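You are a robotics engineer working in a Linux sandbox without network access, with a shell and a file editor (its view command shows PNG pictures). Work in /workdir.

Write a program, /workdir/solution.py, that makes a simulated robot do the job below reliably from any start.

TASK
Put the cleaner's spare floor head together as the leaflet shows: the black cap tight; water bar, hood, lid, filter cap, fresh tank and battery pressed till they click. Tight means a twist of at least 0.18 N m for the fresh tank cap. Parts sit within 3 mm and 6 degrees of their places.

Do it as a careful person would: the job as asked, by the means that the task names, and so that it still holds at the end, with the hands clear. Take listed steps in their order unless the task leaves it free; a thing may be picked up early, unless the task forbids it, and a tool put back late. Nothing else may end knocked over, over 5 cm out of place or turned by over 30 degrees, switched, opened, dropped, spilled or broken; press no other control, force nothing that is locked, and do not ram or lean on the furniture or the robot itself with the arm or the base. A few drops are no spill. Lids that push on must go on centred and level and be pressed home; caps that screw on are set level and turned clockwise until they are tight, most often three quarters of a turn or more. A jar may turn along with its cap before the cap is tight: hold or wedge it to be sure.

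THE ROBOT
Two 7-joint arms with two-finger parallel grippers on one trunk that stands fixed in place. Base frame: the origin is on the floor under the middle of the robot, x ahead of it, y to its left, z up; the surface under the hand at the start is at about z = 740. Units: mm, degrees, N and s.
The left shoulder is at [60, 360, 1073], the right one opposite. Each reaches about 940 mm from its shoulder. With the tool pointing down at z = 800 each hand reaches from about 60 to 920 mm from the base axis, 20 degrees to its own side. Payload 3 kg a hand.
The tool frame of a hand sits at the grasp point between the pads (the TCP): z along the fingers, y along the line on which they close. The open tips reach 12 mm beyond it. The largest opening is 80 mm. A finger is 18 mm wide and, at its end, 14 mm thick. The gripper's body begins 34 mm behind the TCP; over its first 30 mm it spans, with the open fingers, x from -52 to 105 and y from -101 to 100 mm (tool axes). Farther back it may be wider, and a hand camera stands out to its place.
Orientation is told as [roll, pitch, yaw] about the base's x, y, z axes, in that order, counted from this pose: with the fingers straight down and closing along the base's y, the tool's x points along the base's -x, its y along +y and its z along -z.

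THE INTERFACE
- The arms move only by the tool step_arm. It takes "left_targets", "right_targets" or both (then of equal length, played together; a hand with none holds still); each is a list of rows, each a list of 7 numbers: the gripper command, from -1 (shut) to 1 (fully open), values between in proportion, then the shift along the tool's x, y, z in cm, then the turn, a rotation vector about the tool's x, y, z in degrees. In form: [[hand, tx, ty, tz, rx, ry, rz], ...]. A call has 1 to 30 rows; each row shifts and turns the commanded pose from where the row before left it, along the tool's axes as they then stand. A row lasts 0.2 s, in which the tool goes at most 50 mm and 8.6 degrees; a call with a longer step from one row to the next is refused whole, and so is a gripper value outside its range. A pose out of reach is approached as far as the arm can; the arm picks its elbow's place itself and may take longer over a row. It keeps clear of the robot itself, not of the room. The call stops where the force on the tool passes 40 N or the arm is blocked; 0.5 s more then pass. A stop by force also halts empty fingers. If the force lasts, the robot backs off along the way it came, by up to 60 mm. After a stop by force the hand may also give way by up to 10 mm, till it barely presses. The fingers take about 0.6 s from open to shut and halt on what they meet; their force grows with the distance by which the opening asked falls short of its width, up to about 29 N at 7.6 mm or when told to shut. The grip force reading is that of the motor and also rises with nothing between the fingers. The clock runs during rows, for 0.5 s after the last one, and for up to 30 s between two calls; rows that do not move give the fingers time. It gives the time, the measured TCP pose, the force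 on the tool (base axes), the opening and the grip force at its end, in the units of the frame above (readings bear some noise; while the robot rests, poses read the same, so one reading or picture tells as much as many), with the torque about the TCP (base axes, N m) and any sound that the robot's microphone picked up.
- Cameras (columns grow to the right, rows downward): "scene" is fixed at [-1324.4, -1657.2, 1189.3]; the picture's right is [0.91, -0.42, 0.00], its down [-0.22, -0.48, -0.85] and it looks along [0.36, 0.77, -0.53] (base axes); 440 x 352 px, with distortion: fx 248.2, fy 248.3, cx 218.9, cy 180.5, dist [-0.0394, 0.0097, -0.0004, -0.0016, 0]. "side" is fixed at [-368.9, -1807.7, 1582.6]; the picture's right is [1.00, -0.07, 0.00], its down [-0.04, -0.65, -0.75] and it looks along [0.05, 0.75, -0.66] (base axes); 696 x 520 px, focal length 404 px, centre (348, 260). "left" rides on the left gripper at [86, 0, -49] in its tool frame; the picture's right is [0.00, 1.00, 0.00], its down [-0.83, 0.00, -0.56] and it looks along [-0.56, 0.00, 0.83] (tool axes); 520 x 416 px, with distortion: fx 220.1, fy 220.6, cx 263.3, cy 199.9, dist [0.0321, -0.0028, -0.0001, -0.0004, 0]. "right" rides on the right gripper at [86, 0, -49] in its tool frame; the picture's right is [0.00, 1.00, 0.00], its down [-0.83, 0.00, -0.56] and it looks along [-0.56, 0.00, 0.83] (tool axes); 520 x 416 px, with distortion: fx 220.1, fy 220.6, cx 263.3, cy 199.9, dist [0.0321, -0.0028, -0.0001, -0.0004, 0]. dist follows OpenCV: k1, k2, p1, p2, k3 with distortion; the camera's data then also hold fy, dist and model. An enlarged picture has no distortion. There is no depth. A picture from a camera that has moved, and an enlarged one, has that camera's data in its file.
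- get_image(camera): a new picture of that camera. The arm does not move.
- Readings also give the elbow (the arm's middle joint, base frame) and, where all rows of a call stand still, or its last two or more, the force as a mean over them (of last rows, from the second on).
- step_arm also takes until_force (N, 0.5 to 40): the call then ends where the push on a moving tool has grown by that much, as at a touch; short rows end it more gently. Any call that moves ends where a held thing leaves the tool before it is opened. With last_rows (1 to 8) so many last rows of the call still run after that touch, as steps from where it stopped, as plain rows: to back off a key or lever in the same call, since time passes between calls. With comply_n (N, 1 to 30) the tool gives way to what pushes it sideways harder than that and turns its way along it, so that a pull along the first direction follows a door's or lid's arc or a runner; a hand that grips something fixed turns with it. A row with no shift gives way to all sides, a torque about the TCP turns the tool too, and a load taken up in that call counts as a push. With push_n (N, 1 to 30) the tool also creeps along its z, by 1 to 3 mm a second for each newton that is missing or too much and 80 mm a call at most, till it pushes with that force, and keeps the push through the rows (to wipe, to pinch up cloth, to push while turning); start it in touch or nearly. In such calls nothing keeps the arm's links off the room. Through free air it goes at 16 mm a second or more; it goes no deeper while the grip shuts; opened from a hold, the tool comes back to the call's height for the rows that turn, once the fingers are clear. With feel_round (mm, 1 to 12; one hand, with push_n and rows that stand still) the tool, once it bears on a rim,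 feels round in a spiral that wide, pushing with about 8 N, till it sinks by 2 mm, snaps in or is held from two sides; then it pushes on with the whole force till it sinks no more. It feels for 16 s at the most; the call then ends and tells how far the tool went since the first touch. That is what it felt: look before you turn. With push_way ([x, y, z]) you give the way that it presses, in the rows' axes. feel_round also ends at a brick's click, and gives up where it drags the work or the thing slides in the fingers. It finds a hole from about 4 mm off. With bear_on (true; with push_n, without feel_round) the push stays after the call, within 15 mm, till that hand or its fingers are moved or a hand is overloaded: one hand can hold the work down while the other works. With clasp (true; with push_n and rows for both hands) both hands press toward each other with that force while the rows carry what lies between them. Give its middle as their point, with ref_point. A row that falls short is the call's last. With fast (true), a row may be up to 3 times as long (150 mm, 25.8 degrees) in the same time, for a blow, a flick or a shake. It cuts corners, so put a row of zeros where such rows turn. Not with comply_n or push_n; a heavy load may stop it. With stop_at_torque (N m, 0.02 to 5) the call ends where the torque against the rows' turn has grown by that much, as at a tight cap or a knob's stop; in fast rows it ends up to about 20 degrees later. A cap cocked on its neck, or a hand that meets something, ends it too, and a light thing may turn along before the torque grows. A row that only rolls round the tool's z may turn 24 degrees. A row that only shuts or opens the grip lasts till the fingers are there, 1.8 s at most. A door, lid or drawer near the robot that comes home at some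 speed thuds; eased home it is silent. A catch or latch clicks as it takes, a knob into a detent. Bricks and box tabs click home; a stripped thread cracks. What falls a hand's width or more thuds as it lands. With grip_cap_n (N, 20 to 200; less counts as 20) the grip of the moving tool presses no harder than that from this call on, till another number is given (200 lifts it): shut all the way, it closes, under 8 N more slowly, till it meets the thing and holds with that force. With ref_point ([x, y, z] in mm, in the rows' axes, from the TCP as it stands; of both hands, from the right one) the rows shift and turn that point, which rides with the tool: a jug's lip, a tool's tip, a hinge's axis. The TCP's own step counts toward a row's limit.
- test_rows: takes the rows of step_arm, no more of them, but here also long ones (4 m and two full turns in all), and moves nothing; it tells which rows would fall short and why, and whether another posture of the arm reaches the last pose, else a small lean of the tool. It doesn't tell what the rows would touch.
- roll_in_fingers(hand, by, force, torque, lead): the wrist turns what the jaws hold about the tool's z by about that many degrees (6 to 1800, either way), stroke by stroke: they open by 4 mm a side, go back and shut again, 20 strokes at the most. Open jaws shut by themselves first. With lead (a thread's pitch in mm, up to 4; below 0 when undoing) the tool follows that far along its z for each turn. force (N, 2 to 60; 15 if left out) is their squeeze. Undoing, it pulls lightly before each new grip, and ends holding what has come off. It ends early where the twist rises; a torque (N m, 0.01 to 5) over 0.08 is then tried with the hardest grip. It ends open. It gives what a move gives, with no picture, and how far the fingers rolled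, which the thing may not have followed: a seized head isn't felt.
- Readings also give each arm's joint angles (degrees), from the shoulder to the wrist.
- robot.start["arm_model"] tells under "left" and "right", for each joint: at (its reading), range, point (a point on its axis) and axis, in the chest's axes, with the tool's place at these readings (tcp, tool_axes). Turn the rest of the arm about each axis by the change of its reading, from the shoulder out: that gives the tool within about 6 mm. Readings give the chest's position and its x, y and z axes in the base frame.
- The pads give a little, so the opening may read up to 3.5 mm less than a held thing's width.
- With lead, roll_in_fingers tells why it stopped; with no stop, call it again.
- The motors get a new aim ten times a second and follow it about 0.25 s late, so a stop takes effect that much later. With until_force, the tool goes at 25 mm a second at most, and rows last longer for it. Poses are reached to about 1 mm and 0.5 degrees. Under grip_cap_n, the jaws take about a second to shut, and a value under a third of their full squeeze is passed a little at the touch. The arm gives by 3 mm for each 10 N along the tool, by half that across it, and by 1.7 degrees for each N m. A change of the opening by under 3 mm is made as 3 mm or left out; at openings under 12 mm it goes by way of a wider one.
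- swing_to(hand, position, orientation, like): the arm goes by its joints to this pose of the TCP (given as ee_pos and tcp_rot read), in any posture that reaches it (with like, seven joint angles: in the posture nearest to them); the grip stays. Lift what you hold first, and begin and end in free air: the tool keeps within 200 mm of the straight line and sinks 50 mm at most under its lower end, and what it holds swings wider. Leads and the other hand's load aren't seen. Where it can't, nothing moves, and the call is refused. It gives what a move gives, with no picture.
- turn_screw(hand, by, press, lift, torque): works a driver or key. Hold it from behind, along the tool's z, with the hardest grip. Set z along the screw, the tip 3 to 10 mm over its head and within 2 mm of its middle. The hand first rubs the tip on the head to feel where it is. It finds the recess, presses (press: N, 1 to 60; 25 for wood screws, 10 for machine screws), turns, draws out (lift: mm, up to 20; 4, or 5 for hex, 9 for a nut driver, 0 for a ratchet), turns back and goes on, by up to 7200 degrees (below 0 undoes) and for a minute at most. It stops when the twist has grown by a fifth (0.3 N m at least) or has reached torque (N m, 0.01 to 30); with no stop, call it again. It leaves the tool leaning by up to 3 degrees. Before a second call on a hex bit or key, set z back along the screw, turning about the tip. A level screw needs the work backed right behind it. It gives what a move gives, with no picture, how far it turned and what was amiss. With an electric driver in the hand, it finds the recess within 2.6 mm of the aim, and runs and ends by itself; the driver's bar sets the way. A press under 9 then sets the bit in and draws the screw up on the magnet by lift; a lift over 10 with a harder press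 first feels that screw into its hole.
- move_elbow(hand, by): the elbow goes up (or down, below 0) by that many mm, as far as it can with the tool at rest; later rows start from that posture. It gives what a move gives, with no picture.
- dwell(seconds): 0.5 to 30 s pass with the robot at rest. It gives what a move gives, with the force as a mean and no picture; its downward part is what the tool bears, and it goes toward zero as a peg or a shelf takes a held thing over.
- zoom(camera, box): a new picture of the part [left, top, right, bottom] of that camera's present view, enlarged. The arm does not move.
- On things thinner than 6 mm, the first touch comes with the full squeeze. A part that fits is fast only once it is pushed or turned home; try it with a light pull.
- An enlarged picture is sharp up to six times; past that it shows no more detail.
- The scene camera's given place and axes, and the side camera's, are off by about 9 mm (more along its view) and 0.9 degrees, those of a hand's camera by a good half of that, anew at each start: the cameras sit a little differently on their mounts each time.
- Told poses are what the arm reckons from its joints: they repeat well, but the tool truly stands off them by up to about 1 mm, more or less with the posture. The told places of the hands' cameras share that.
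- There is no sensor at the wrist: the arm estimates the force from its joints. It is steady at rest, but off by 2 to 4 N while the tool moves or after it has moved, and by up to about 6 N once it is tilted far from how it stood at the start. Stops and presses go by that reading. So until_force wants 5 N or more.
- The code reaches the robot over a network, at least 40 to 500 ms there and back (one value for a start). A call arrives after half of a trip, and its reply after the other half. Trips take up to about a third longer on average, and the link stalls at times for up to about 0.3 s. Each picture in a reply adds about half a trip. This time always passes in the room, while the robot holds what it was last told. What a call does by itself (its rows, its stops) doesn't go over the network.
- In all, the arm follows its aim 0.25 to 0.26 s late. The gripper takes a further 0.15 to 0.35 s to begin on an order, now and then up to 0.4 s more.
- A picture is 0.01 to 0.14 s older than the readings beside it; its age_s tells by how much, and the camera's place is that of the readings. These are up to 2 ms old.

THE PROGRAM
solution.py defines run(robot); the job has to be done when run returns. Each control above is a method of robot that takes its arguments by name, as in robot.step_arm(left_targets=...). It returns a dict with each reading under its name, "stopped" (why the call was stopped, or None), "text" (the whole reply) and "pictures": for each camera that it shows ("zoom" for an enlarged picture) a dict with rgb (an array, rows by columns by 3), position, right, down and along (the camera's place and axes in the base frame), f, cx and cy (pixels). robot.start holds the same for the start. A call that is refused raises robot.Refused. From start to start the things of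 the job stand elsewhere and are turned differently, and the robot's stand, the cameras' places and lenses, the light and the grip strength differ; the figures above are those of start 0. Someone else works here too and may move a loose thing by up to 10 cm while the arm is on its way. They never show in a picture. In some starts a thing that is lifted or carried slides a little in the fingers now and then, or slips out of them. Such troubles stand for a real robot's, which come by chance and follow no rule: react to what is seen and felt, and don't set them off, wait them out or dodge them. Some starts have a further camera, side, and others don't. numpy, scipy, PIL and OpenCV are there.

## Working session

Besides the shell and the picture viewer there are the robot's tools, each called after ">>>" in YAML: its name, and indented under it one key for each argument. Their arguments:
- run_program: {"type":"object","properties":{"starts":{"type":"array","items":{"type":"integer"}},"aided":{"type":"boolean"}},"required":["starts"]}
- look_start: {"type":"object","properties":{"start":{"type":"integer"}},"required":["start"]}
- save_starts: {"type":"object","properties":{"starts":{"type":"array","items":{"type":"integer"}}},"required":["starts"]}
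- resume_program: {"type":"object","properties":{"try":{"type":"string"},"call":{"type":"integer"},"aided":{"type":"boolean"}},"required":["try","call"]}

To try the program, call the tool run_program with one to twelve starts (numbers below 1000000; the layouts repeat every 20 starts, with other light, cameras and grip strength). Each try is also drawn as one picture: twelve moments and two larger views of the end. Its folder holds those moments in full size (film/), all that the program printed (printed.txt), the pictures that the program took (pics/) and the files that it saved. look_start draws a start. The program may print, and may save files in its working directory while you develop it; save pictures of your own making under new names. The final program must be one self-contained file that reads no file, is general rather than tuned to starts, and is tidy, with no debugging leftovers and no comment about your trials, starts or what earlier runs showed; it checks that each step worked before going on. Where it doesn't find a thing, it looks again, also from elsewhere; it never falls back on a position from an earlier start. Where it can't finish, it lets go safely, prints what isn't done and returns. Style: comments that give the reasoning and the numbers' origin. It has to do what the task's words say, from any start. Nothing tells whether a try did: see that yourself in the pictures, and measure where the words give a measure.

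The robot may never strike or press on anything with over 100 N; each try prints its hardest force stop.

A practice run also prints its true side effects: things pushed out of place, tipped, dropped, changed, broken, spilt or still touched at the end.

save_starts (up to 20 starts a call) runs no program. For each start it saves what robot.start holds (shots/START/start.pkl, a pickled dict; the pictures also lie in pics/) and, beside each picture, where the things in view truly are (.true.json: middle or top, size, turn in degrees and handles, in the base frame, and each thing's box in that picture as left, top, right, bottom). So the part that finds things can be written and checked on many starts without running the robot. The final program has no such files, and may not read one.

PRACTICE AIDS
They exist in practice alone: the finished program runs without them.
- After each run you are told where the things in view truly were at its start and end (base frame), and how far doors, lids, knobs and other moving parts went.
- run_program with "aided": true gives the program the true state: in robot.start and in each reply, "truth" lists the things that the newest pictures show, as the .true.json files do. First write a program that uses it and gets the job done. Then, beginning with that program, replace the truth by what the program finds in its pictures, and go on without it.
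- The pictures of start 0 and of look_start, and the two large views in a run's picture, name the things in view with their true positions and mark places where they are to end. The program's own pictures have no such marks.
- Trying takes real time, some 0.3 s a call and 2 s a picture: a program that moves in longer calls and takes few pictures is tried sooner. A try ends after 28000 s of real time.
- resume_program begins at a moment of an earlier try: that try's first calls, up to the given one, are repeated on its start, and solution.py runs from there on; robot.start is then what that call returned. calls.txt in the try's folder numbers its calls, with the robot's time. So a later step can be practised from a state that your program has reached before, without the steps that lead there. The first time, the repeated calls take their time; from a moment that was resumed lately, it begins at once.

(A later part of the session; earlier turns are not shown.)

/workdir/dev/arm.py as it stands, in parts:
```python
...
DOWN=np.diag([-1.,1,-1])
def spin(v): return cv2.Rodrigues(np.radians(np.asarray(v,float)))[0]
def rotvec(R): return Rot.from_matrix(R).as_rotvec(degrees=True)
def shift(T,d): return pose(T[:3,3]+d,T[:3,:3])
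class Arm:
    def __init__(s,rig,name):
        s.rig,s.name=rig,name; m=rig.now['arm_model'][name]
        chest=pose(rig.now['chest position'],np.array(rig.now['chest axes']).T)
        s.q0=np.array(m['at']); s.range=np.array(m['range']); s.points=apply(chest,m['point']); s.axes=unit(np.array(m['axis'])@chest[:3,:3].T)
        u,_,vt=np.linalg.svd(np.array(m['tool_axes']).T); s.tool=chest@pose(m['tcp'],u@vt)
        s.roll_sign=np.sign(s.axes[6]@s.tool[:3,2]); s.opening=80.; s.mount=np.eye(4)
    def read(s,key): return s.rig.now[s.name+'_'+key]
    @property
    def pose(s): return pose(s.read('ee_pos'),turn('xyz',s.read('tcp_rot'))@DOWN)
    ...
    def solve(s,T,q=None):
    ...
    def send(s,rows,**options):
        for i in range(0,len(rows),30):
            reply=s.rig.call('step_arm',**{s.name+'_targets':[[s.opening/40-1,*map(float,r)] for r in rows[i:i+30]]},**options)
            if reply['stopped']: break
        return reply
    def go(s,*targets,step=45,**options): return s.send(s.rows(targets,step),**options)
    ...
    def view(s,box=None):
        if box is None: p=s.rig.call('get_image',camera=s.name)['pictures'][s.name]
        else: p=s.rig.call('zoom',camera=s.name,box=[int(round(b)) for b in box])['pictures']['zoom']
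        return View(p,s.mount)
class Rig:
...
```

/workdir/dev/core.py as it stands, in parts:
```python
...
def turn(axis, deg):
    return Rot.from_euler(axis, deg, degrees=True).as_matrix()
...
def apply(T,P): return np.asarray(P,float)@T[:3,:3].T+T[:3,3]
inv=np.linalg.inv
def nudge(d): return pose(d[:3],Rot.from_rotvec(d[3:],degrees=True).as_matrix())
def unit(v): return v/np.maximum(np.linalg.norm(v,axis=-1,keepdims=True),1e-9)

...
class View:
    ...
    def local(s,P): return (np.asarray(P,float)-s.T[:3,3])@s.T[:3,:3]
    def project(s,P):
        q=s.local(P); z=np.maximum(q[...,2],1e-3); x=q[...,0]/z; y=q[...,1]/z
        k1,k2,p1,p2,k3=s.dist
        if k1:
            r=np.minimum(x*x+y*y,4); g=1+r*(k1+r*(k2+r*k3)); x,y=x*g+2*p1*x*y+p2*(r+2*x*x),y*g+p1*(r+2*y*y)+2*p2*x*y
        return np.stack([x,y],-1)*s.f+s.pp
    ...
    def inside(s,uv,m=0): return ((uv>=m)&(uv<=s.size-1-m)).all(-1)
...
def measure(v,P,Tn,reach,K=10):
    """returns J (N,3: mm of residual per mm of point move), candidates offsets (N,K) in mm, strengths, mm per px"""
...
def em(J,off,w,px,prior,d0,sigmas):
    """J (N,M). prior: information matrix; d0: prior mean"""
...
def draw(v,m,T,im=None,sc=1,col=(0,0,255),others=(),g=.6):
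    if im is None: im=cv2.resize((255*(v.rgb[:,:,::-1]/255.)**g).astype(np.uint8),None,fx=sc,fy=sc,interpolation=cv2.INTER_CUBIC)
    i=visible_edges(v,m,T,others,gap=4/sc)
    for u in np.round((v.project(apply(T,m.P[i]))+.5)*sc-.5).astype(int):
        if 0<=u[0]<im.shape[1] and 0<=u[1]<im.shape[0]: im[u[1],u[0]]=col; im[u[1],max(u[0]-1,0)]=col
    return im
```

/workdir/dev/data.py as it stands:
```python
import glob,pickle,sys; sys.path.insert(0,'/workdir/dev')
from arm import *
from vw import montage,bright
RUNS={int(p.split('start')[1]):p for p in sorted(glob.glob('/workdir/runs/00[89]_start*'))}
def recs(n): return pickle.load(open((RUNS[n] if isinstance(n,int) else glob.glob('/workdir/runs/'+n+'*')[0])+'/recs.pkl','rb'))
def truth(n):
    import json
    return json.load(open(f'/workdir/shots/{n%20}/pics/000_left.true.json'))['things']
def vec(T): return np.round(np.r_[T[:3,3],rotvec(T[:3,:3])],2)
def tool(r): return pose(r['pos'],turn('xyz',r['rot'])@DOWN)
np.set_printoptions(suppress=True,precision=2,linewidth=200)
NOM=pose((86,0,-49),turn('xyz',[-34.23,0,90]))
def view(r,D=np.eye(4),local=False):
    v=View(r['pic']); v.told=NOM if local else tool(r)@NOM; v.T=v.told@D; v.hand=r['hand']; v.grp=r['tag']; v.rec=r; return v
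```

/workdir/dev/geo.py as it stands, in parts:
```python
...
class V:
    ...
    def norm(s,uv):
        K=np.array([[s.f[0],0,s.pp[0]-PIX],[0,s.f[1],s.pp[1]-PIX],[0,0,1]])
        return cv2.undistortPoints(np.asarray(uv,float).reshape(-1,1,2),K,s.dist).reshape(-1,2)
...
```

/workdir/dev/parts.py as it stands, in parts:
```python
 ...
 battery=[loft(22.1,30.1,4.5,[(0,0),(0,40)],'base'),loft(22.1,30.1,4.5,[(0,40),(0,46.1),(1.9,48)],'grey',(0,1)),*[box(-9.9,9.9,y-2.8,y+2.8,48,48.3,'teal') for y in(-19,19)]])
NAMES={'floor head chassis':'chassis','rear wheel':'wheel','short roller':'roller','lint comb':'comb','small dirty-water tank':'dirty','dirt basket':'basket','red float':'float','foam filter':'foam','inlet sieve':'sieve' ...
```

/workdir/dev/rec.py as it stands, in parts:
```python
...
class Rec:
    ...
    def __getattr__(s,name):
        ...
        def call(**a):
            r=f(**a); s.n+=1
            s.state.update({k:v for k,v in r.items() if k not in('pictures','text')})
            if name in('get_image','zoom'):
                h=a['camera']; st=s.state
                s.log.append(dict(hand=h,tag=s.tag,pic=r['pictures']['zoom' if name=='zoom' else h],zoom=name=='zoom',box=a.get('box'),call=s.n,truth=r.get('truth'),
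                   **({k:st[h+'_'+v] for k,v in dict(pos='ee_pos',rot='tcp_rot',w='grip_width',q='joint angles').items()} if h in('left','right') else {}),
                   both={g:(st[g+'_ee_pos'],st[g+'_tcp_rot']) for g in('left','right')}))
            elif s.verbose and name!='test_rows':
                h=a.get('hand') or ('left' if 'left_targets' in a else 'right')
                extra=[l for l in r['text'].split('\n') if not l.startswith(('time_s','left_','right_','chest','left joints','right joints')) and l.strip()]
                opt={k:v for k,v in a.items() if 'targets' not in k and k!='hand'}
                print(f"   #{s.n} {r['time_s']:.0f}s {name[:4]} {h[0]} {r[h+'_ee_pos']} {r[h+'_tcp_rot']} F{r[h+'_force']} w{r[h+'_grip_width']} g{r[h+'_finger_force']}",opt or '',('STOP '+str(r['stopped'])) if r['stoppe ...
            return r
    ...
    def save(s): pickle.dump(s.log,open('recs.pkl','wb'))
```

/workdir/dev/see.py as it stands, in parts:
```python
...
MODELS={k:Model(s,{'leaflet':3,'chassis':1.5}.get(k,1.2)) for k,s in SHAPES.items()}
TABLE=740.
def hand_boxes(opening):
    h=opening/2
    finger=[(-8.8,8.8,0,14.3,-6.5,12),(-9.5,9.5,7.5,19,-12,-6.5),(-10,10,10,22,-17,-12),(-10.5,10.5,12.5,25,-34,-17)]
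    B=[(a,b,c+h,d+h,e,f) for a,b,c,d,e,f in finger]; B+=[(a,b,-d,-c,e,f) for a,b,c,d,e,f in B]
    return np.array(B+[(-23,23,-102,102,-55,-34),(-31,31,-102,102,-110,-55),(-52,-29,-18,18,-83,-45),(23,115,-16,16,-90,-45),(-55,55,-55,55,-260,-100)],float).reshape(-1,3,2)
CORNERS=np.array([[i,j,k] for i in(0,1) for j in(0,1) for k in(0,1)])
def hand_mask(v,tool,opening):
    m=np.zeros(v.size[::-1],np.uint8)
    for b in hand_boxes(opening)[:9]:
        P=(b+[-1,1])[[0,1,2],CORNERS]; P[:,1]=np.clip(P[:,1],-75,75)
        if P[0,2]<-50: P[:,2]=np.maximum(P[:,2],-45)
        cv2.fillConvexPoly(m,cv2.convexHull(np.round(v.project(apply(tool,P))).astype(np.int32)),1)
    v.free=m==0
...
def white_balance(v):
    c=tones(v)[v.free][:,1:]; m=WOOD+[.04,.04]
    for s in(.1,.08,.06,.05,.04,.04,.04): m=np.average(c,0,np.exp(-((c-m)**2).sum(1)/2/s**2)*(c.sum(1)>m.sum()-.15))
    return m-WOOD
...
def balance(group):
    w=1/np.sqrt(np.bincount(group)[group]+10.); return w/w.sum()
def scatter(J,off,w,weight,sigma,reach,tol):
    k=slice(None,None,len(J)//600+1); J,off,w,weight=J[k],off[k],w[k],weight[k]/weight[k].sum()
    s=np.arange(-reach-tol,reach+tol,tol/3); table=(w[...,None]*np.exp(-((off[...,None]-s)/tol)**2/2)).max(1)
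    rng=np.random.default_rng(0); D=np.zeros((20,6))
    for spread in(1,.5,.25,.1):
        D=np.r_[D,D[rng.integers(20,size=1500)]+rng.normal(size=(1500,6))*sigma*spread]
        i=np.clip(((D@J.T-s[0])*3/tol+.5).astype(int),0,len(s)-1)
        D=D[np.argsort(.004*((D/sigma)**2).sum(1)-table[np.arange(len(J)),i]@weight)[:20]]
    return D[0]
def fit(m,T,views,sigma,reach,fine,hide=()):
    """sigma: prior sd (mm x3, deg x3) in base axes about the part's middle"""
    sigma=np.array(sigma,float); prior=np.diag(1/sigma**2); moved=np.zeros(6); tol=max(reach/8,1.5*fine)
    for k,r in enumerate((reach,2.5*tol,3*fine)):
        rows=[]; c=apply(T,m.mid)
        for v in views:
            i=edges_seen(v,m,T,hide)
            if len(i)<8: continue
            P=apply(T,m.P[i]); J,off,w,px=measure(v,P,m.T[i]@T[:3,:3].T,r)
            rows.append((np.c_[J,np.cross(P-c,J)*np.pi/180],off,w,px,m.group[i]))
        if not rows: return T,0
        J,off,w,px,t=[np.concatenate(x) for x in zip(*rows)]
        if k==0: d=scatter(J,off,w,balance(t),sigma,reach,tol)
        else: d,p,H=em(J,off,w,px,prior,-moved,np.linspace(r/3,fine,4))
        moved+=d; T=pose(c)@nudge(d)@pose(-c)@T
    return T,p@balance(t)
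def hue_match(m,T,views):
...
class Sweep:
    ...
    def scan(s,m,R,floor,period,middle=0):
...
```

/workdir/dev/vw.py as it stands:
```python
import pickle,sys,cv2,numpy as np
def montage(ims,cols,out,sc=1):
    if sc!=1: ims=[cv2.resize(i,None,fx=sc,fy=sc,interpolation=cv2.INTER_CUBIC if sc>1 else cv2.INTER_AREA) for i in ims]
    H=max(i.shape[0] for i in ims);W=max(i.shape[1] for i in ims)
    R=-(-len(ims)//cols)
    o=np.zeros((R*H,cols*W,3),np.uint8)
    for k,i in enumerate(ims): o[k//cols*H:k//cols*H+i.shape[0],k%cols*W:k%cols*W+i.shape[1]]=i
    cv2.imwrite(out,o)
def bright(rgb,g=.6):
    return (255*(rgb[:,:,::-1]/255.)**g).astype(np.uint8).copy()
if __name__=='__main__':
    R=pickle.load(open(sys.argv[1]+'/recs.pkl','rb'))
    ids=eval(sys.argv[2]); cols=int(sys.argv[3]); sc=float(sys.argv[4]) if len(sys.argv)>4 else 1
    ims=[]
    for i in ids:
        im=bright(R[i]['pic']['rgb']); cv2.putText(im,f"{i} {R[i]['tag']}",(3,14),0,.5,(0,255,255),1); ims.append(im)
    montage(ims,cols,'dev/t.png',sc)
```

View /workdir/dev/t.png

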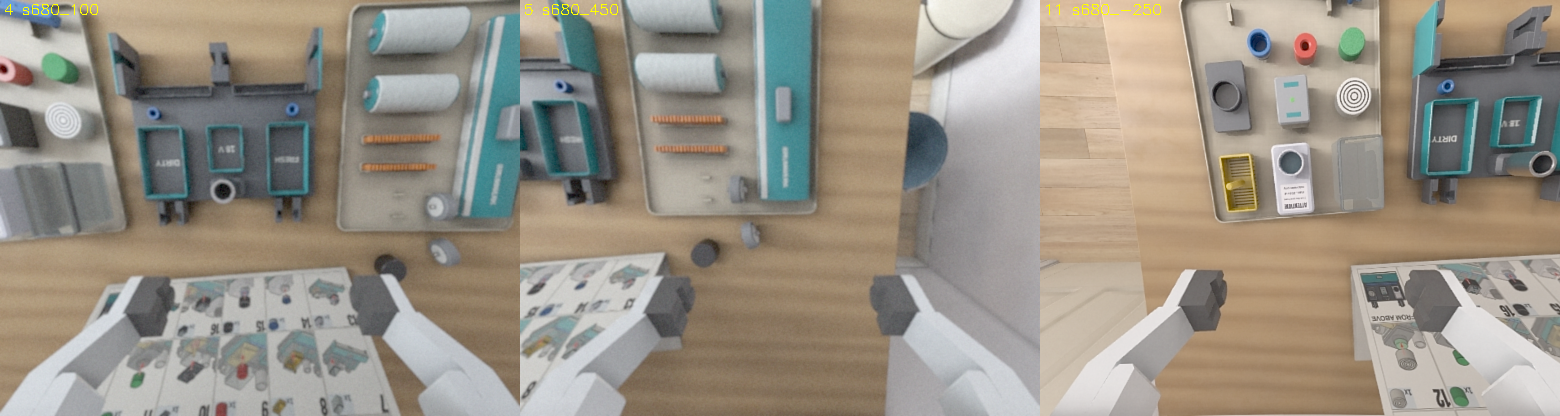

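```bash
cd /workdir; cp dev/t.py dev/t_survey.py; python3 - <<'EOF'
s=open('dev/see.py').read()
a=s.index("def scatter("); b=s.index("def fit(")
s=s[:a]+'''def agreement(J,off,w,weight,reach,tol):
    k=slice(None,None,len(J)//600+1); J,off,w,weight=J[k],off[k],w[k],weight[k]/weight[k].sum()
    s=np.arange(-reach-tol,reach+tol,tol/3); table=(w[...,None]*np.exp(-((off[...,None]-s)/tol)**2/2)).max(1)
    return lambda D:table[np.arange(len(J)),np.clip(((D@J.T-s[0])*3/tol+.5).astype(int),0,len(s)-1)]@weight
def scatter(score,sigma):
    rng=np.random.default_rng(0); D=np.zeros((20,6))
    for spread in(1,.5,.25,.1):
        D=np.r_[D,D[rng.integers(20,size=1500)]+rng.normal(size=(1500,6))*sigma*spread]
        D=D[np.argsort(.004*((D/sigma)**2).sum(1)-score(D))[:20]]
    return D[0]
'''+s[b:]
s=s.replace("d=scatter(J,off,w,balance(t),sigma,reach,tol)","d=scatter(agreement(J,off,w,balance(t),reach,tol),sigma)")
s=s.replace("def fit(m,T,views,sigma,reach,fine,hide=()):","def fit(m,T,views,sigma,reach,fine,hide=(),axes=np.eye(3),pivot=None):")
s=s.replace("rows=[]; c=apply(T,m.mid)","rows=[]; c=apply(T,m.mid) if pivot is None else pivot; F=pose(c,axes)")
s=s.replace("np.c_[J,np.cross(P-c,J)*np.pi/180]","np.c_[J@axes,np.cross(P-c,J)@axes*np.pi/180]").replace("T=pose(c)@nudge(d)@pose(-c)@T","T=F@nudge(d)@inv(F)@T")
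s+='''
FINGER_EDGES=np.array([[(6.8,2.1,11),(8.1,11.9,10.4)],[(9.3,9.2,9),(9.55,9.15,-4)],[(7.5,7.75,-6.4),(-8,7.75,-6.4)],[(-8.05,2,-5.9),(-8.1,6.5,-6)],
  [(9.35,14.2,7.5),(9.45,14.2,-4.5)],[(9.55,15.5,-6.35),(10.85,23.5,-20.3)],[(-8.25,7.75,-6.45),(-9,12.95,-15.45)],[(11.05,25,-23),(11.05,25.05,-29)]])
def find_mount(shots):
    """shots: (view, opening)"""
    def rows(mount,reach):
        out=[]
        for v,opening in shots:
            a,b=(FINGER_EDGES+[0,opening/2,0]).transpose(1,0,2); a,b=[np.r_[x,x*[1,-1,1]] for x in(a,b)]
            P=np.concatenate([a+t*(b-a) for t in np.linspace(.05,.95,10)]); t=np.tile(unit(b-a),(10,1))
            v.T=mount; ok=v.inside(v.project(P),3); J,off,w,px=measure(v,P[ok],t[ok],reach,14); J=J@mount[:3,:3]
            out.append((-np.c_[J,np.cross(v.local(P[ok]),J)*np.pi/180],off,w,px))
        return [np.concatenate(x) for x in zip(*out)]
    J,off,w,px=rows(MOUNT,22); g=np.arange(-19.5,20,1.5); D=np.stack(np.meshgrid(g,g,g),-1).reshape(-1,3)
    mount=MOUNT@pose(D[np.argmax(agreement(J[:,:3],off,w,np.ones(len(J)),22,1.)(D))])
    for reach,sigmas in((3,(1.5,1.2,1,1)),(2,(.8,.6,.5,.5)),(1.5,(.5,.4,.3)),(1,(.3,.2,.15)),(1,(.15,.1,.1,.1))):
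        off=inv(mount)@MOUNT; d,p,H=em(*rows(mount,reach),np.diag(1/np.array([6]*3+[.6]*3)**2),np.r_[off[:3,3],rotvec(off[:3,:3])],sigmas); mount=mount@nudge(d)
    return mount,p.mean()
'''
open('dev/see.py','w').write(s)
s=open('dev/arm.py').read()
s=s.replace("s.mount=np.eye(4)","s.mount=MOUNT; s.cast=np.zeros(2); s.lens=View(rig.now['pictures'][name]); s.holds=None")
s=s.replace("class Arm:","MOUNT=pose((86,0,-49),turn('xyz',[-34.23,0,90]))\nclass Arm:")
s=s.replace("        return View(p,s.mount)","        v=View(p); v.T=s.pose@s.mount; v.cast=s.cast; return v")
open('dev/arm.py','w').write(s)
EOF
cat > dev/job.py <<'EOF'
from see import *
from types import SimpleNamespace as NS
I3=np.eye(3); UP=np.array([0,0,1.])
def say(*a): print(*a)
def show(T): return np.round(np.r_[T[:3,3],rotvec(T[:3,:3])],1)
def debug(tag,v,items): pass
def grip(point,across,width,pitches=(0,),gap=7,cost=0):
    return [NS(tool=pose(point,turn('z',{'y':0,'x':90}[across]+flip)@DOWN@turn('y',p)),width=width,gap=gap,cost=cost+abs(p)/30) for p in pitches for flip in(0,180)]
def Kind(name,fold,grips,mouth,drop=0,press=None,rests=()):
    return NS(name=name,fold=fold,grips=grips,mouth=mouth,drop=drop,press=press,rests=[I3,*rests])
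LEAN=(0,-15,15,-30,30)
KINDS=dict(
 chassis=Kind('chassis',1,[],0),leaflet=Kind('leaflet',1,[],0),
 hood=Kind('hood',1,grip((0,0,36.5),'y',20,LEAN),16,press=(0,0,38)),
 bar=Kind('water bar',2,grip((0,0,26.5),'y',14.2,LEAN[:3]),11,press=(0,0,24)),
 roller=Kind('roller',2,grip((0,0,8),'y',46,gap=6),32,drop=13),
 basket=Kind('basket',2,grip((0,0,60),'y',9.8,LEAN[:3]),76),
 float=Kind('float',0,grip((0,0,20),'y',32),72,drop=36),
 foam=Kind('foam',0,grip((0,0,24),'y',34.6),12.3,drop=2),
 comb=Kind('comb',2,grip((0,0,30),'y',8,gap=6),10,drop=5),
 sieve=Kind('sieve',0,grip((0,0,24),'y',32.8),15,drop=4.5),
 vent=Kind('filter cap',0,grip((0,0,21),'y',49.4),22,press=(0,0,27)),
 fresh=Kind('fresh tank',1,grip((0,0,64),'x',51.4,LEAN),18,press=(0,12,70),rests=[turn('y',90),turn('y',-90)]),
 battery=Kind('battery',2,grip((0,0,51),'y',60.2),14,drop=16.5,press=(0,0,48)),
 lid=Kind('lid',2,grip((0,0,28),'y',41.8)+grip((0,0,28),'x',41.8),6,press=(0,0,27)),
 dirty=Kind('dirty tank',2,grip((0,0,70),'x',56,LEAN),18),
 cap=Kind('black cap',0,grip((0,0,21),'y',42),22),
 wheel=Kind('wheel',2,grip((0,0,20.5),'x',16,gap=9),14,drop=4))
STEPS=[('wheel',(92,116,22.5)),('wheel',(-92,116,22.5)),('roller',(68,-102,25)),('roller',(-68,-102,25)),('comb',(68,-67,22)),('comb',(-68,-67,22)),('bar',(0,-38,23.3)),('hood',(0,-94,38)),
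  ('dirty',(92,32,22)),('basket',(92,32,24)),('float',(92,32,27.8)),('lid',(92,32,94)),('foam',(92,32,108.7)),('vent',(92,32,108.7)),('fresh',(-92,32,22)),('sieve',(-92,9,94.2)),('cap',(-92,9,94)),('battery',(0,14,22))]
class Part:
    def __init__(s,key): s.key=key; s.kind=KINDS[key]; s.model=MODELS[key]; s.pose=None; s.seat=None
    def points(s,every=1): return apply(s.pose,s.model.skin[::every])
class Retry(Exception): pass
def twins(key,T):
    if key in('wheel','roller'):
        x=T[:3,0]; y=unit(np.cross(UP,x)); T=pose(T[:3,3],np.c_[x,y,np.cross(x,y)])
    return [T@pose(R=turn('z',a)) for a in np.linspace(0,360,KINDS[key].fold or 24,False)]
def clearance(tool,opening,P,enough=10):
    B=hand_boxes(opening); low=apply(tool,B[:,[0,1,2],CORNERS])[...,2].min()
    Q=apply(inv(tool),P[P[:,2]>low-enough]); Q=Q[(Q[:,2]<12+enough)&(abs(Q[:,1])<102+enough)&(abs(Q[:,0]-30)<85+enough)]; best=min(enough,low-TABLE-4)
    for b in B:
        q=Q[(Q[:,2]<b[2,1]+enough)&(Q[:,2]>b[2,0]-enough)]
        if len(q): d=np.maximum(b[:,0]-q,q-b[:,1]); best=min(best,np.where(d.max(1)>0,np.linalg.norm(np.maximum(d,0),axis=1),d.max(1)).min())
    return best
def lifted(T,dz): return shift(T,UP*dz)
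class Job:
    def __init__(s,robot):
        s.rig=Rig(robot); s.arms=s.rig.arms; s.parts=[Part(k) for k in KINDS for _ in range(2 if k in('wheel','roller','comb') else 1)]; s.chassis=s.parts[0]
    def cloud(s,but=(),near=None,radius=230):
        P=np.concatenate([p.points(1 if p.key=='leaflet' else 3) for p in s.parts if p.pose is not None and p not in but]+[np.zeros((0,3))])
        return P if near is None else P[np.linalg.norm(P[:,:2]-near[:2],axis=1)<radius]
    def set_chassis(s,T):
        s.chassis.pose=T
        for p in s.parts:
            if p.seat is not None: p.pose=T@p.seat
    # ---- moving
    def park(s,arm):
        T=pose((400,500 if arm.name=='left' else -500,1080),DOWN)
        if np.linalg.norm(arm.pose[:3,3]-T[:3,3])>20: s.travel(arm,T)
    def use(s,arm):
        for other in s.arms:
            if other is not arm: s.park(other)
    def travel(s,arm,goal):
        start=arm.pose; held=arm.holds; P=s.cloud([held.part] if held else ()); a,b=start[:3,3],goal[:3,3]
        load=apply(held.pose,held.part.model.skin[::20]) if held else np.zeros((0,3))
        body=np.r_[hand_boxes(80)[:,[0,1,2],CORNERS].reshape(-1,3),load]
        reach=np.linalg.norm(body[:,:2],axis=1); d=b[:2]-a[:2]
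        off=np.linalg.norm(P[:,:2]-a[:2]-np.clip((P[:,:2]-a[:2])@d/(d@d+1e-6),0,1)[:,None]*d,axis=1)
        z=TABLE+60
        if np.linalg.norm(d)>15 or np.linalg.norm(rotvec(start[:3,:3].T@goal[:3,:3]))>10:
            for T in(start,goal):
                Q=body@T[:3,:3].T
                for q in np.r_[Q[:104:1],Q[104::10]]:
                    near=off<np.linalg.norm(q[:2])+15
                    z=max(z,(P[near,2].max() if near.any() else TABLE)+20-q[2])
        way=[lifted(T,z-T[2,3]) for T in(start,goal) if T[2,3]<z-1]
        r=arm.go(*way,goal,goal,step=35)
        if r['stopped']: raise Retry('move stopped: '+str(r['stopped']))
        if np.linalg.norm(arm.pose[:3,3]-b)>8: raise Retry('out of reach')
    def look(s,arm,P=None):
        box=None
        if P is not None:
            arm.lens.T=arm.pose@arm.mount; uv=np.clip(arm.lens.project(P),0,arm.lens.size); lo,hi=uv.min(0),uv.max(0)
            size=arm.lens.size*np.clip(((hi-lo+20)/arm.lens.size).max(),.2,1)
            if size[0]<.85*arm.lens.size[0]: corner=np.clip((lo+hi-size)/2,0,arm.lens.size-size); box=[*corner,*(corner+size)]
        v=arm.view(box); hand_mask(v,arm.pose,arm.read('grip_width')); return v
    def calibrate(s,arm):
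        shots=[]
        for opening,boxes in((20,[(135,216,385,416)]),(80,[(0,216,250,416),(270,216,520,416)])):
            arm.grip(opening); shots+=[(arm.view(b),arm.read('grip_width')) for b in boxes]
        arm.mount,q=find_mount(shots); say('mount',arm.name,show(inv(MOUNT)@arm.mount),round(q,2))
    def survey(s):
        views=[]
        for arm,spots in zip(s.arms,([(480,100),(700,100),(700,450),(480,450)],[(480,-250),(700,-250)])):
            s.use(arm)
            for k,(x,y) in enumerate(spots):
                R=turn('y',24)@DOWN; s.travel(arm,pose([x,y,1110]-R@MOUNT[:3,3],R))
                if k==0: s.calibrate(arm)
                v=s.look(arm); views.append(v)
                if k==0: arm.cast=v.cast=white_balance(v)
        s.find(s.parts,views,(230,-560),(1020,700))
        for v in views: debug('survey',v,[(p.model,p.pose) for p in s.parts if p.pose is not None])
    def find(s,parts,views,lo,hi):
        sweep=Sweep(views,lo,hi); maps={}
        for p in parts: p.pose=None
        for p in parts:
            m=p.model; free=np.ones(sweep.shape,np.uint8)
            for q in s.parts:
                if q.pose is not None: cv2.fillConvexPoly(free,cv2.convexHull(((q.points(7)[:,1::-1]-sweep.lo[::-1])/sweep.cell).round().astype(np.int32)),0)
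            if p.key not in maps: maps[p.key]=[sweep.scan(m,R,TABLE+{'chassis':8,'leaflet':0}.get(p.key,3),*((100,-90) if p.key=='leaflet' else (360 if k or p.kind.fold==1 else 180 if p.kind.fold else 0,))) for k,R in enumerate(p.kind.rests)]
            S=np.array([x*free for x,_ in maps[p.key]]); top=S.max(); found=[]
            for _ in range(3):
                r,i,j=np.unravel_index(S.argmax(),S.shape); s0=S[r,i,j]; T=maps[p.key][r][1](i,j); S[r,max(i-4,0):i+5,max(j-4,0):j+5]=0
                if s0<=.6*top: break
                for T in([T,T@pose(R=turn('z',180))] if p.key=='hood' else [T]):
                    T,q=fit(m,T,views,(3,3,2,1.5,1.5,min(10,300/np.linalg.norm(m.hi-m.mid))),8,.6); h=hue_match(m,T,views); found.append((q*(h+.2)*s0**.5,T))
            if found: score,p.pose=max(found,key=lambda f:f[0]); p.score=score
        say('found',*[f'{p.key}:{p.score:.2f}' for p in parts if p.pose is not None])
    # ---- planning
    def effort(s,arm,T,hover):
        q=arm.solve(T)
        if q is None or arm.solve(lifted(T,hover),q) is None: return None
        return (max(0,np.linalg.norm(T[:2,3]-arm.points[0,:2])-550)/150)**2+(abs(q[6]-arm.range[6].mean())/160)**4
    def best_pose(s,arm,options,hover):
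        best=(np.inf,None)
        for cost,T in sorted(options,key=lambda o:o[0]):
            if cost>=best[0]: break
            e=s.effort(arm,T,hover)
            if e is not None and cost+e<best[0]: best=(cost+e,T)
        return best
    def rate(s,tools,opening,P,least):
        out=[]
        for T in tools:
            c=clearance(T,opening,P) if T[2,2]<-.4 else -9
            if c>least: out.append((8/(c-least+1),T))
        return out
    def plan(s,parts,seat):
        plans=[]
        for p in parts:
            P,Q=s.cloud([p],p.pose[:3,3]),s.cloud([p],seat[:3,3])
            for g in p.kind.grips[::1 if p.kind.fold==1 else 2]:
                places=s.rate([lifted(T@g.tool,p.kind.drop) for T in twins(p.key,seat)],g.width+6,Q,0)
                for gap in(g.gap,3.5):
                    picks=s.rate([T@g.tool for T in twins(p.key,p.pose)],g.width+2*gap,P,.5)
                    for arm in s.arms if picks and places else ():
                        (a,pick),(b,place)=s.best_pose(arm,picks,90),s.best_pose(arm,places,p.kind.mouth+40)
                        if np.isfinite(a+b): plans.append(NS(cost=a+b+g.cost+(g.gap-gap),part=p,grip=g,opening=min(80,g.width+2*gap),arm=arm,pick=pick,place=place))
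        if not plans: raise Retry('no grasp')
        return min(plans,key=lambda x:x.cost)
    # ---- doing
    def lower(s,arm,T,force=8):
        r=arm.go(T,step=5,until_force=force); return arm.pose[2,3]-T[2,3]
    def pick(s,plan):
        arm,p,g=plan.arm,plan.part,plan.grip; s.use(arm); arm.opening=80
        in_part=inv(p.pose)@plan.pick
        s.travel(arm,lifted(plan.pick,75))
        v=s.look(arm); T,q=fit(p.model,p.pose,[v],(3,3,1,1,1,3),8,.3,[s.cloud([p],p.pose[:3,3])]); h=hue_match(p.model,T,[v])
        say(' seen',show(T@inv(p.pose)@pose(p.pose[:3,3]))-np.r_[p.pose[:3,3],0,0,0],round(q,2),round(h,2)); debug('pick '+p.key,v,[(p.model,T)])
        if q<.3 or h<.25: raise Retry('part is gone')
        p.pose=T; goal=T@in_part
        x=goal[:3,0]; y=unit(np.cross(goal[:3,2],x)*[1,1,0]); x=unit(x-y*(x@y)); goal=pose(goal[:3,3],np.c_[x,y,np.cross(x,y)])
        arm.opening=plan.opening; arm.go(lifted(goal,60))
        if s.lower(arm,goal)>4: arm.go(lifted(goal,75)); raise Retry('fingers met something')
        arm.grip(0,grip_cap_n=200); arm.grip(0)
        if abs(arm.read('grip_width')+1.5-g.width)>4 and p.key!='foam':
            arm.grip(plan.opening); arm.go(lifted(goal,75)); raise Retry('wrong width')
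        held=inv(arm.pose)@T; held[1,3]-=apply(held,in_part[:3,3])[1]
        arm.holds=NS(part=p,pose=held,grip=g)
        arm.go(lifted(arm.pose,30),step=10)
    def aim(s,arm,seat,drop):
        h=arm.holds; now=arm.pose@h.pose; key=h.part.key
        if key in('wheel','roller'): 
            T=max(twins(key,seat),key=lambda T:T[:3,0]@now[:3,0]); a,b=now[:3,0],T[:3,0]
        elif not h.part.kind.fold: T=seat; a,b=now[:3,2],T[:3,2]
        else: return lifted(max(twins(key,seat),key=lambda T:T[:3,0]@now[:3,0]),drop)@inv(h.pose)
        return lifted(pose(T[:3,3],spin(np.degrees(np.cross(a,b)))@now[:3,:3]),drop)@inv(h.pose)
    def place(s,plan,seat):
        arm,p=plan.arm,plan.part; h=arm.holds; k=p.kind; hover=max(k.mouth-k.drop,0)+18
        s.travel(arm,lifted(plan.place,hover))
        for _ in range(3):
            world=s.chassis.pose@seat; tool=arm.pose; p.pose=tool@h.pose
            v=s.look(arm,np.r_[p.points(20),world[:3,3]+(CORNERS-.5)*[110,110,0]])
            T,q=fit(p.model,p.pose,[v],(2,.4,1.5,1,3,1),7,.2,[s.cloud([p],world[:3,3])],tool[:3,:3],tool[:3,3])
            C,c=fit(s.chassis.model,s.chassis.pose,[v],(2,2,.7,.2,.2,1),6,.2,[p.points(2),s.cloud([p,s.chassis],world[:3,3])],pivot=world[:3,3])
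            say(' held',show(inv(tool)@T@inv(h.pose)),round(q,2),'seat',show(inv(world)@C@seat),round(c,2)); debug('hover '+p.key,v,[(p.model,T),(s.chassis.model,C)])
            h.pose=inv(tool)@T; s.set_chassis(C); goal=s.aim(arm,C@seat,k.drop)
            arm.go(lifted(goal,hover-10),step=10)
            if np.linalg.norm((goal-tool)[:2,3])<4: break
        short=s.lower(arm,goal); say(' short',round(short,1),'off',np.round((arm.pose-goal)[:2,3],1))
        return goal,short
    def release(s,arm):
        h=arm.holds; arm.grip(h.grip.width+7); arm.grip(h.grip.width+7); arm.holds=None
    def check(s,arm,p,seat):
        arm.opening=80; s.travel(arm,lifted(arm.pose,25)); world=s.chassis.pose@seat; p.pose=world
        v=s.look(arm,np.r_[p.points(20),world[:3,3]+(CORNERS-.5)*[110,110,0]])
        C,c=fit(s.chassis.model,s.chassis.pose,[v],(2,2,.7,.2,.2,1),6,.2,[s.cloud([s.chassis],world[:3,3])],pivot=world[:3,3]); s.set_chassis(C)
        T,q=fit(p.model,C@seat,[v],(1.5,1.5,3,2,2,2),8,.2,[s.cloud([p],world[:3,3])])
        say(' check',show(inv(C@seat)@T),round(q,2),'chassis',round(c,2)); debug('check '+p.key,v,[(p.model,T),(s.chassis.model,C)])
        p.seat=seat; p.pose=C@seat
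    def install(s,key,at):
        seat=pose(at); plan=s.plan([p for p in s.parts if p.key==key and p.seat is None],s.chassis.pose@seat); arm,p=plan.arm,plan.part
        say(key,arm.name,'cost',round(plan.cost,1),'pick',plan.pick[:3,3].round(),'open',plan.opening)
        s.pick(plan); goal,short=s.place(plan,seat)
        if p.kind.press and not p.kind.drop:
            arm.send([[0]*6]*10,push_n=28); say(' pressed',round(arm.pose[2,3]-goal[2,3],1))
        s.release(arm); arm.go(lifted(arm.pose,45),step=10); s.check(arm,p,seat)
EOF
cat > dev/harness.py <<'EOF'
"""practice harness: records calls and overlays"""
import sys,os,pickle,traceback,time; sys.path.insert(0,'/workdir/dev')
import numpy as np,cv2
np.set_printoptions(suppress=True,precision=2,linewidth=200)
from rec import Rec
def attach(job,robot,verbose=1):
    rb=Rec(robot,verbose); n=[0]; os.makedirs('ov',exist_ok=True)
    def debug(tag,v,items):
        im=None
        for k,(m,T) in enumerate(items): im=job.draw(v,m,T,im,col=(0,0,255) if k==0 or len(items)>2 else (0,255,255))
        cv2.putText(im,f'{n[0]} #{rb.n} {tag}',(3,14),0,.5,(255,255,255),1); cv2.imwrite(f'ov_{n[0]:03d}.jpg',im); n[0]+=1
    job.debug=debug
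    return rb
EOF
cat > solution.py <<'EOF'
import sys; sys.path.insert(0,'/workdir/dev')
import harness,job
def run(robot):
    rb=harness.attach(job,robot,0)
    try:
        J=job.Job(rb); J.survey(); rb.verbose=1
        for key,at in job.STEPS[:3]: J.install(key,at)
    finally: rb.save()
EOF
cat > dev/ov.py <<'EOF'
import sys,glob,cv2; sys.path.insert(0,'/workdir/dev')
from vw import montage
d=glob.glob('/workdir/runs/'+sys.argv[1]+'*')[0]; F=sorted(glob.glob(d+'/**/ov_*.jpg',recursive=True)); N=len(F)
montage([cv2.imread(F[i]) for i in eval(sys.argv[2])],int(sys.argv[3]) if len(sys.argv)>3 else 3,'/workdir/dev/t.png',float(sys.argv[4]) if len(sys.argv)>4 else 1)
EOF
python3 -c "
import sys; sys.path.insert(0,'dev')
import job"
```

```text
(no output)
```

>>> run_program:
  starts: [18]
  aided: true

```text
start 18: the program crashed; ended at 10 s after 9 calls; force stops 0; side effects: none; picture: runs/010_start18/film.png
truly, at the start (base frame, mm): floor head chassis middle [533.0, 88.0, 778.0], turned -90.0 degrees; rear wheel middle [681.0, 418.0, 766.0], turned -91.0 degrees; short roller middle [438.0, 355.0, 767.0], turned -91.0 degrees; lint comb middle [576.0, 352.0, 758.0], turned -91.0 degrees; rear wheel middle [680.0, 364.0, 766.0], turned -91.0 degrees; short roller middle [515.0, 354.0, 767.0], turned -91.0 degrees; lint comb middle [618.0, 351.0, 758.0], turned -91.0 degrees; small dirty-water tank middle [653.0, -124.0, 783.0], turned -84.0 degrees; dirt basket middle [674.0, -301.0, 777.0], turned -84.0 degrees; red float middle [480.0, -201.0, 756.0], turned -84.0 degrees; foam filter middle [473.0, -135.0, 755.0], turned -84.0 degrees; inlet sieve middle [477.0, -266.0, 755.0], turned -84.0 degrees; water bar middle [401.0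, -222.0, 755.0], turned -71.0 degrees; roller hood middle [562.0, 494.0, 763.0], turned -1.0 degrees; dirty tank lid middle [547.0, -314.0, 757.0], turned -84.0 degrees; filter cap middle [545.0, -130.0, 757.0], turned -84.0 degrees
truly, at the end (base frame, mm): floor head chassis middle [533.0, 88.0, 778.0], turned -90.0 degrees; rear wheel middle [681.0, 418.0, 766.0], turned -91.0 degrees; short roller middle [438.0, 355.0, 767.0], turned -91.0 degrees; lint comb middle [576.0, 352.0, 758.0], turned -91.0 degrees; rear wheel middle [680.0, 364.0, 766.0], turned -91.0 degrees; short roller middle [515.0, 354.0, 767.0], turned -91.0 degrees; lint comb middle [618.0, 351.0, 758.0], turned -91.0 degrees; small dirty-water tank middle [653.0, -124.0, 783.0], turned -84.0 degrees; dirt basket middle [674.0, -301.0, 777.0], turned -84.0 degrees; red float middle [480.0, -201.0, 756.0], turned -84.0 degrees; foam filter middle [473.0, -135.0, 755.0], turned -84.0 degrees; inlet sieve middle [477.0, -266.0, 755.0], turned -84.0 degrees; water bar middle [401.0, -222.0, 755.0], turned -71.0 degrees; roller hood middle [562.0, 494.0, 763.0], turned -1.0 degrees; dirty tank lid middle [547.0, -314.0, 757.0], turned -84.0 degrees; filter cap middle [545.0, -130.0, 757.0], turned -84.0 degrees
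mount left [ 0.5 -2.2 -0.9  0.1  0.2 -0.4] 0.9
Traceback (most recent call last):
  File "solution.py", line 6, in run
    J=job.Job(rb); J.survey(); rb.verbose=1
                   ~~~~~~~~^^
  File "/workdir/dev/job.py", line 98, in survey
    R=turn('y',24)@DOWN; s.travel(arm,pose([x,y,1110]-R@MOUNT[:3,3],R))
                         ~~~~~~~~^^^^^^^^^^^^^^^^^^^^^^^^^^^^^^^^^^^^^^
  File "/workdir/dev/job.py", line 80, in travel
    if np.linalg.norm(arm.pose[:3,3]-b)>8: raise Retry('out of reach')
                                           ^^^^^^^^^^^^^^^^^^^^^^^^^^^
job.Retry: out of reach
```

```bash
cd /workdir; python3 - <<'EOF'
s=open('dev/job.py').read()
s=s.replace("s.travel(arm,pose([x,y,1110]-R@MOUNT[:3,3],R))","s.travel(arm,s.reachable(arm,pose([x,y,1110]-R@MOUNT[:3,3],R)))")
s=s.replace("    def look(s,arm","""    def reachable(s,arm,T):
        back=15*unit((arm.points[0]-T[:3,3])*[1,1,0])
        for _ in range(20):
            if arm.solve(shift(T,-back)) is not None: break
            T=shift(T,back)
        return T
    def look(s,arm""")
s=s.replace("(700,100),(700,450)","(690,100),(690,450)").replace("(700,-250)","(690,-250)")
open('dev/job.py','w').write(s)
EOF
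cat runs/010_start18/calls.txt | cut -c1-200 | tail -3; ls runs/010_start18
```

```text
7 8.0 s zoom
8 8.3 s get_image
9 10.4 s step_arm
calls.txt
film
film.png
ov
pics
printed.txt
recs.pkl
solution.py
```

>>> run_program:
  starts: [18]
  aided: true

```text
start 18: the program ran to its end; ended at 113 s after 73 calls; force stops 0; side effects: none; picture: runs/011_start18/film.png
truly, at the start (base frame, mm): floor head chassis middle [533.0, 88.0, 778.0], turned -90.0 degrees; rear wheel middle [681.0, 418.0, 766.0], turned -91.0 degrees; short roller middle [438.0, 355.0, 767.0], turned -91.0 degrees; lint comb middle [576.0, 352.0, 758.0], turned -91.0 degrees; rear wheel middle [680.0, 364.0, 766.0], turned -91.0 degrees; short roller middle [515.0, 354.0, 767.0], turned -91.0 degrees; lint comb middle [618.0, 351.0, 758.0], turned -91.0 degrees; small dirty-water tank middle [653.0, -124.0, 783.0], turned -84.0 degrees; dirt basket middle [674.0, -301.0, 777.0], turned -84.0 degrees; red float middle [480.0, -201.0, 756.0], turned -84.0 degrees; foam filter middle [473.0, -135.0, 755.0], turned -84.0 degrees; inlet sieve middle [477.0, -266.0, 755.0], turned -84.0 degrees; water bar middle [401.0, -222.0, 755.0], turned -71.0 degrees; roller hood middle [562.0, 494.0, 763.0], turned -1.0 degrees; dirty tank lid middle [547.0, -314.0, 757.0], turned -84.0 degrees; filter cap middle [545.0, -130.0, 757.0], turned -84.0 degrees
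truly, at the end (base frame, mm): floor head chassis middle [533.0, 88.0, 778.0], turned -90.0 degrees; rear wheel middle [649.0, -5.0, 763.0], turned -90.0 degrees; short roller middle [438.0, 355.0, 767.0], turned -91.0 degrees; lint comb middle [576.0, 352.0, 758.0], turned -91.0 degrees; short roller middle [431.0, 20.0, 765.0], turned -90.0 degrees; lint comb middle [618.0, 351.0, 758.0], turned -91.0 degrees; small dirty-water tank middle [653.0, -126.0, 783.0], turned -84.0 degrees; dirt basket middle [674.0, -301.0, 777.0], turned -84.0 degrees; red float middle [480.0, -201.0, 756.0], turned -84.0 degrees; foam filter middle [473.0, -135.0, 755.0], turned -84.0 degrees; inlet sieve middle [477.0, -266.0, 755.0], turned -84.0 degrees; water bar middle [401.0, -222.0, 755.0], turned -71.0 degrees; roller hood middle [562.0, 494.0, 763.0], turned -1.0 degrees; dirty tank lid middle [547.0, -314.0, 757.0], turned -84.0 degrees; filter cap middle [545.0, -130.0, 757.0], turned -84.0 degrees; small fresh-water tank middle [663.0, -213.0, 788.0], turned -84.0 degrees
86.6] [0.2, -0.3, -2.4] F[0.5, -0.6, 0.7] w15.2 g36.0   
   #48 78s step l [680.9, 363.3, 816.3] [0.2, -0.3, -2.4] F[0.7, -1.2, 0.6] w15.2 g36.4   
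   #49 81s step l [651.0, 180.0, 814.0] [-0.4, 0.2, 0.0] F[0.7, 0.2, -0.2] w15.2 g36.7   
 held [ 0.8  0.1 -0.6 -0.8 -0.2  0.2] 0.64 seat [-0.  -0.3  0.7 -0.2  0.2 -0. ] 0.65
   #51 82s step l [652.0, 179.6, 804.3] [-0.4, 0.1, 0.0] F[-0.2, -0.1, -0.2] w15.2 g35.8   
   #52 83s step l [651.0, 179.7, 786.4] [0.0, 0.5, -0.5] F[-0.9, 0.6, -0.1] w15.2 g35.7 {'until_force': 8}  
 short 0.4 off [-0.7  0. ]
   #53 85s step l [651.0, 179.7, 786.4] [0.0, 0.5, -0.5] F[0.6, 0.4, -0.3] w23.1 g0.0   
   #54 86s step l [651.0, 179.7, 786.4] [0.0, 0.5, -0.5] F[0.7, 0.4, -0.3] w23.1 g0.0   
   #55 87s step l [650.7, 180.1, 831.3] [0.0, 0.5, -0.5] F[0.3, -0.7, 0.6] w23.1 g0.1   
   #56 89s step l [650.6, 180.1, 856.3] [-0.1, 0.2, -0.5] F[1.4, -0.3, -0.4] w79.9 g0.1   
 check [-0.3 -2.9  4.   0.2  0.  -0.6] 0.64 chassis 0.69
roller left cost 3.6 pick [515. 353. 774.] open 58
   #58 92s step l [514.9, 352.9, 849.7] [-0.1, -0.2, -91.0] F[0.6, 0.0, -0.4] w79.9 g0.1   
 seen [-0.52  0.23  1.24 -0.1  -0.   -0.2 ] 0.66 0.87
   #60 94s step l [514.7, 352.8, 835.5] [-0.1, -0.2, -91.5] F[-0.5, -0.1, -0.5] w58.1 g0.0   
   #61 97s step l [514.7, 354.1, 775.4] [0.4, -0.3, -91.0] F[0.7, -1.2, 1.1] w58.1 g0.0 {'until_force': 8}  
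   #62 99s step l [514.7, 354.4, 775.0] [0.3, -0.3, -91.1] F[0.1, -1.2, 1.2] w44.9 g36.1 {'grip_cap_n': 200}  
   #63 100s step l [514.7, 354.5, 775.0] [0.3, -0.3, -91.1] F[0.1, -1.0, 1.2] w44.9 g35.4   
   #64 101s step l [514.5, 354.1, 805.3] [0.3, -0.3, -91.1] F[0.6, 0.3, -0.8] w44.9 g36.3   
   #65 105s step l [430.8, 20.0, 822.4] [-0.1, 0.1, -90.1] F[0.5, 0.6, -0.4] w44.9 g36.0   
 held [ 0.4  0.1 -0.3 -0.   0.4 -0.2] 0.57 seat [-0.  -0.2  1.   0.2 -0.  -0.1] 0.61
   #67 106s step l [431.4, 20.8, 812.1] [-0.2, -0.6, -90.1] F[-0.3, -1.1, 0.2] w44.9 g35.8   
   #68 108s step l [431.5, 20.9, 785.9] [-0.2, -0.6, -90.1] F[-0.4, -0.4, -1.1] w44.9 g35.6 {'until_force': 8}  
 short 0.4 off [0.3 0.2]
   #69 109s step l [431.5, 20.9, 785.8] [-0.2, -0.6, -90.1] F[-0.3, -0.5, -0.2] w52.8 g0.0   
   #70 110s step l [431.5, 20.9, 785.8] [-0.2, -0.6, -90.1] F[-0.3, -0.4, -0.2] w52.8 g0.0   
   #71 111s step l [432.0, 20.9, 831.0] [-0.1, -0.6, -90.0] F[1.8, 0.2, -0.5] w52.8 g0.0   
   #72 113s step l [431.7, 20.7, 856.0] [-0.1, -0.6, -90.0] F[1.1, 1.0, 0.6] w79.9 g0.1   
 check [ 0.   0.3  1.   0.2  0.1 -0.2] 0.72 chassis 0.62
```

```bash
cd /workdir; head -32 runs/011_start18/printed.txt | cut -c1-220; python3 dev/ov.py 011 "range(6,15)" 3
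```

```text
mount left [ 0.5 -2.2 -0.9  0.1  0.2 -0.4] 0.9
mount right [-0.9 -1.2 -3.7  0.  -0.3  0.8] 0.88
found chassis:0.33 leaflet:0.35 hood:0.41 bar:0.59 roller:0.54 roller:0.54 basket:0.28 float:0.52 foam:0.63 comb:0.43 comb:0.35 sieve:0.42 vent:0.40 fresh:0.30 battery:0.32 lid:0.34 dirty:0.30 cap:0.38 wheel:0.27 wheel:0
wheel left cost 6.8 pick [683. 420. 784.] open 34
   #25 43s step r [398.5, -497.8, 1078.7] [0.1, -0.2, -0.3] F[1.0, 0.2, -0.2] w79.5 g0.0   
   #26 46s step l [683.0, 419.5, 859.6] [-0.7, -0.2, -1.6] F[0.0, 0.2, 1.2] w79.9 g0.1   
 seen [ 0.07 -2.54  0.16 -0.2  -0.   -1.3 ] 0.54 0.81
   #28 48s step l [683.1, 418.0, 844.7] [-0.3, 0.3, -2.9] F[-0.1, 0.1, -0.2] w34.3 g0.0   
   #29 51s step l [682.9, 417.4, 785.6] [0.0, -0.1, -2.9] F[-0.7, -1.0, -1.5] w34.3 g0.0 {'until_force': 8}  
   #30 52s step l [682.7, 417.4, 785.5] [0.3, -0.4, -2.9] F[-1.1, -2.0, -0.2] w15.2 g35.8 {'grip_cap_n': 200}  
   #31 53s step l [682.7, 417.4, 785.5] [0.3, -0.4, -2.9] F[-1.1, -2.0, -0.2] w15.2 g36.0   
   #32 55s step l [683.1, 417.8, 814.3] [0.3, -0.4, -2.9] F[0.4, -0.2, -0.6] w15.2 g35.7   
   #33 59s step l [651.7, -4.4, 818.8] [-0.9, 0.1, 0.3] F[-1.9, -0.6, 0.2] w15.2 g35.9   
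 held [ 1.5  0.2 -3.  -1.3  0.8  0.1] 0.65 seat [ 0.1 -0.5 -1.2 -0.   0.2 -0.1] 0.65
   #35 60s step l [651.2, -4.8, 803.4] [-0.2, -0.1, -0.3] F[-0.7, -1.6, -0.1] w15.2 g36.6   
   #36 62s step l [651.0, -4.0, 786.5] [-0.5, 0.1, -0.3] F[-1.8, 1.5, 2.6] w15.2 g35.7 {'until_force': 8}  
 short 1.2 off [0.1 0.3]
   #37 63s step l [651.0, -3.6, 786.2] [-0.5, 0.4, -0.3] F[-0.7, -0.7, 2.1] w23.4 g0.1   
   #38 64s step l [651.0, -3.6, 786.2] [-0.5, 0.4, -0.2] F[-0.6, -0.6, 2.0] w23.4 g0.0   
   #39 65s step l [650.4, -4.4, 830.5] [-0.1, 0.4, -0.3] F[-0.5, 0.2, 0.3] w23.4 g0.0   
   #40 67s step l [650.3, -4.1, 855.7] [-0.2, 0.3, -0.3] F[0.5, 0.5, 1.0] w79.9 g0.1   
 check [ 0.8 -2.2  2.8  0.1 -0.6 -0.5] 0.64 chassis 0.71
wheel left cost 3.4 pick [681. 364. 787.] open 34
   #42 70s step l [680.5, 362.9, 862.3] [-0.1, -0.1, -0.4] F[0.9, -0.6, 0.6] w79.9 g0.1   
 seen [-0.28 -0.14  0.37 -0.3  -0.   -1.6 ] 0.53 0.77
   #44 72s step l [680.8, 363.4, 846.5] [-0.1, 0.1, -2.4] F[0.7, 0.6, -0.8] w34.0 g0.1   
   #45 75s step l [681.6, 363.4, 786.5] [0.2, -0.3, -2.4] F[0.4, -0.5, 0.7] w34.0 g0.0 {'until_force': 8}  
   #46 76s step l [681.6, 363.3, 786.6] [0.2, -0.3, -2.4] F[0.4, -0.6, 0.7] w15.2 g35.6 {'grip_cap_n': 200}  
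   #47 77s step l [681.6, 363.4, 786.6] [0.2, -0.3, -2.4] F[0.5, -0.6, 0.7] w15.2 g36.0   
   #48 78s step l [680.9, 363.3, 816.3] [0.2, -0.3, -2.4] F[0.7, -1.2, 0.6] w15.2 g36.4   
   #49 81s step l [651.0, 180.0, 814.0] [-0.4, 0.2, 0.0] F[0.7, 0.2, -0.2] w15.2 g36.7   
 held [ 0.8  0.1 -0.6 -0.8 -0.2  0.2] 0.64 seat [-0.  -0.3  0.7 -0.2  0.2 -0. ] 0.65
```

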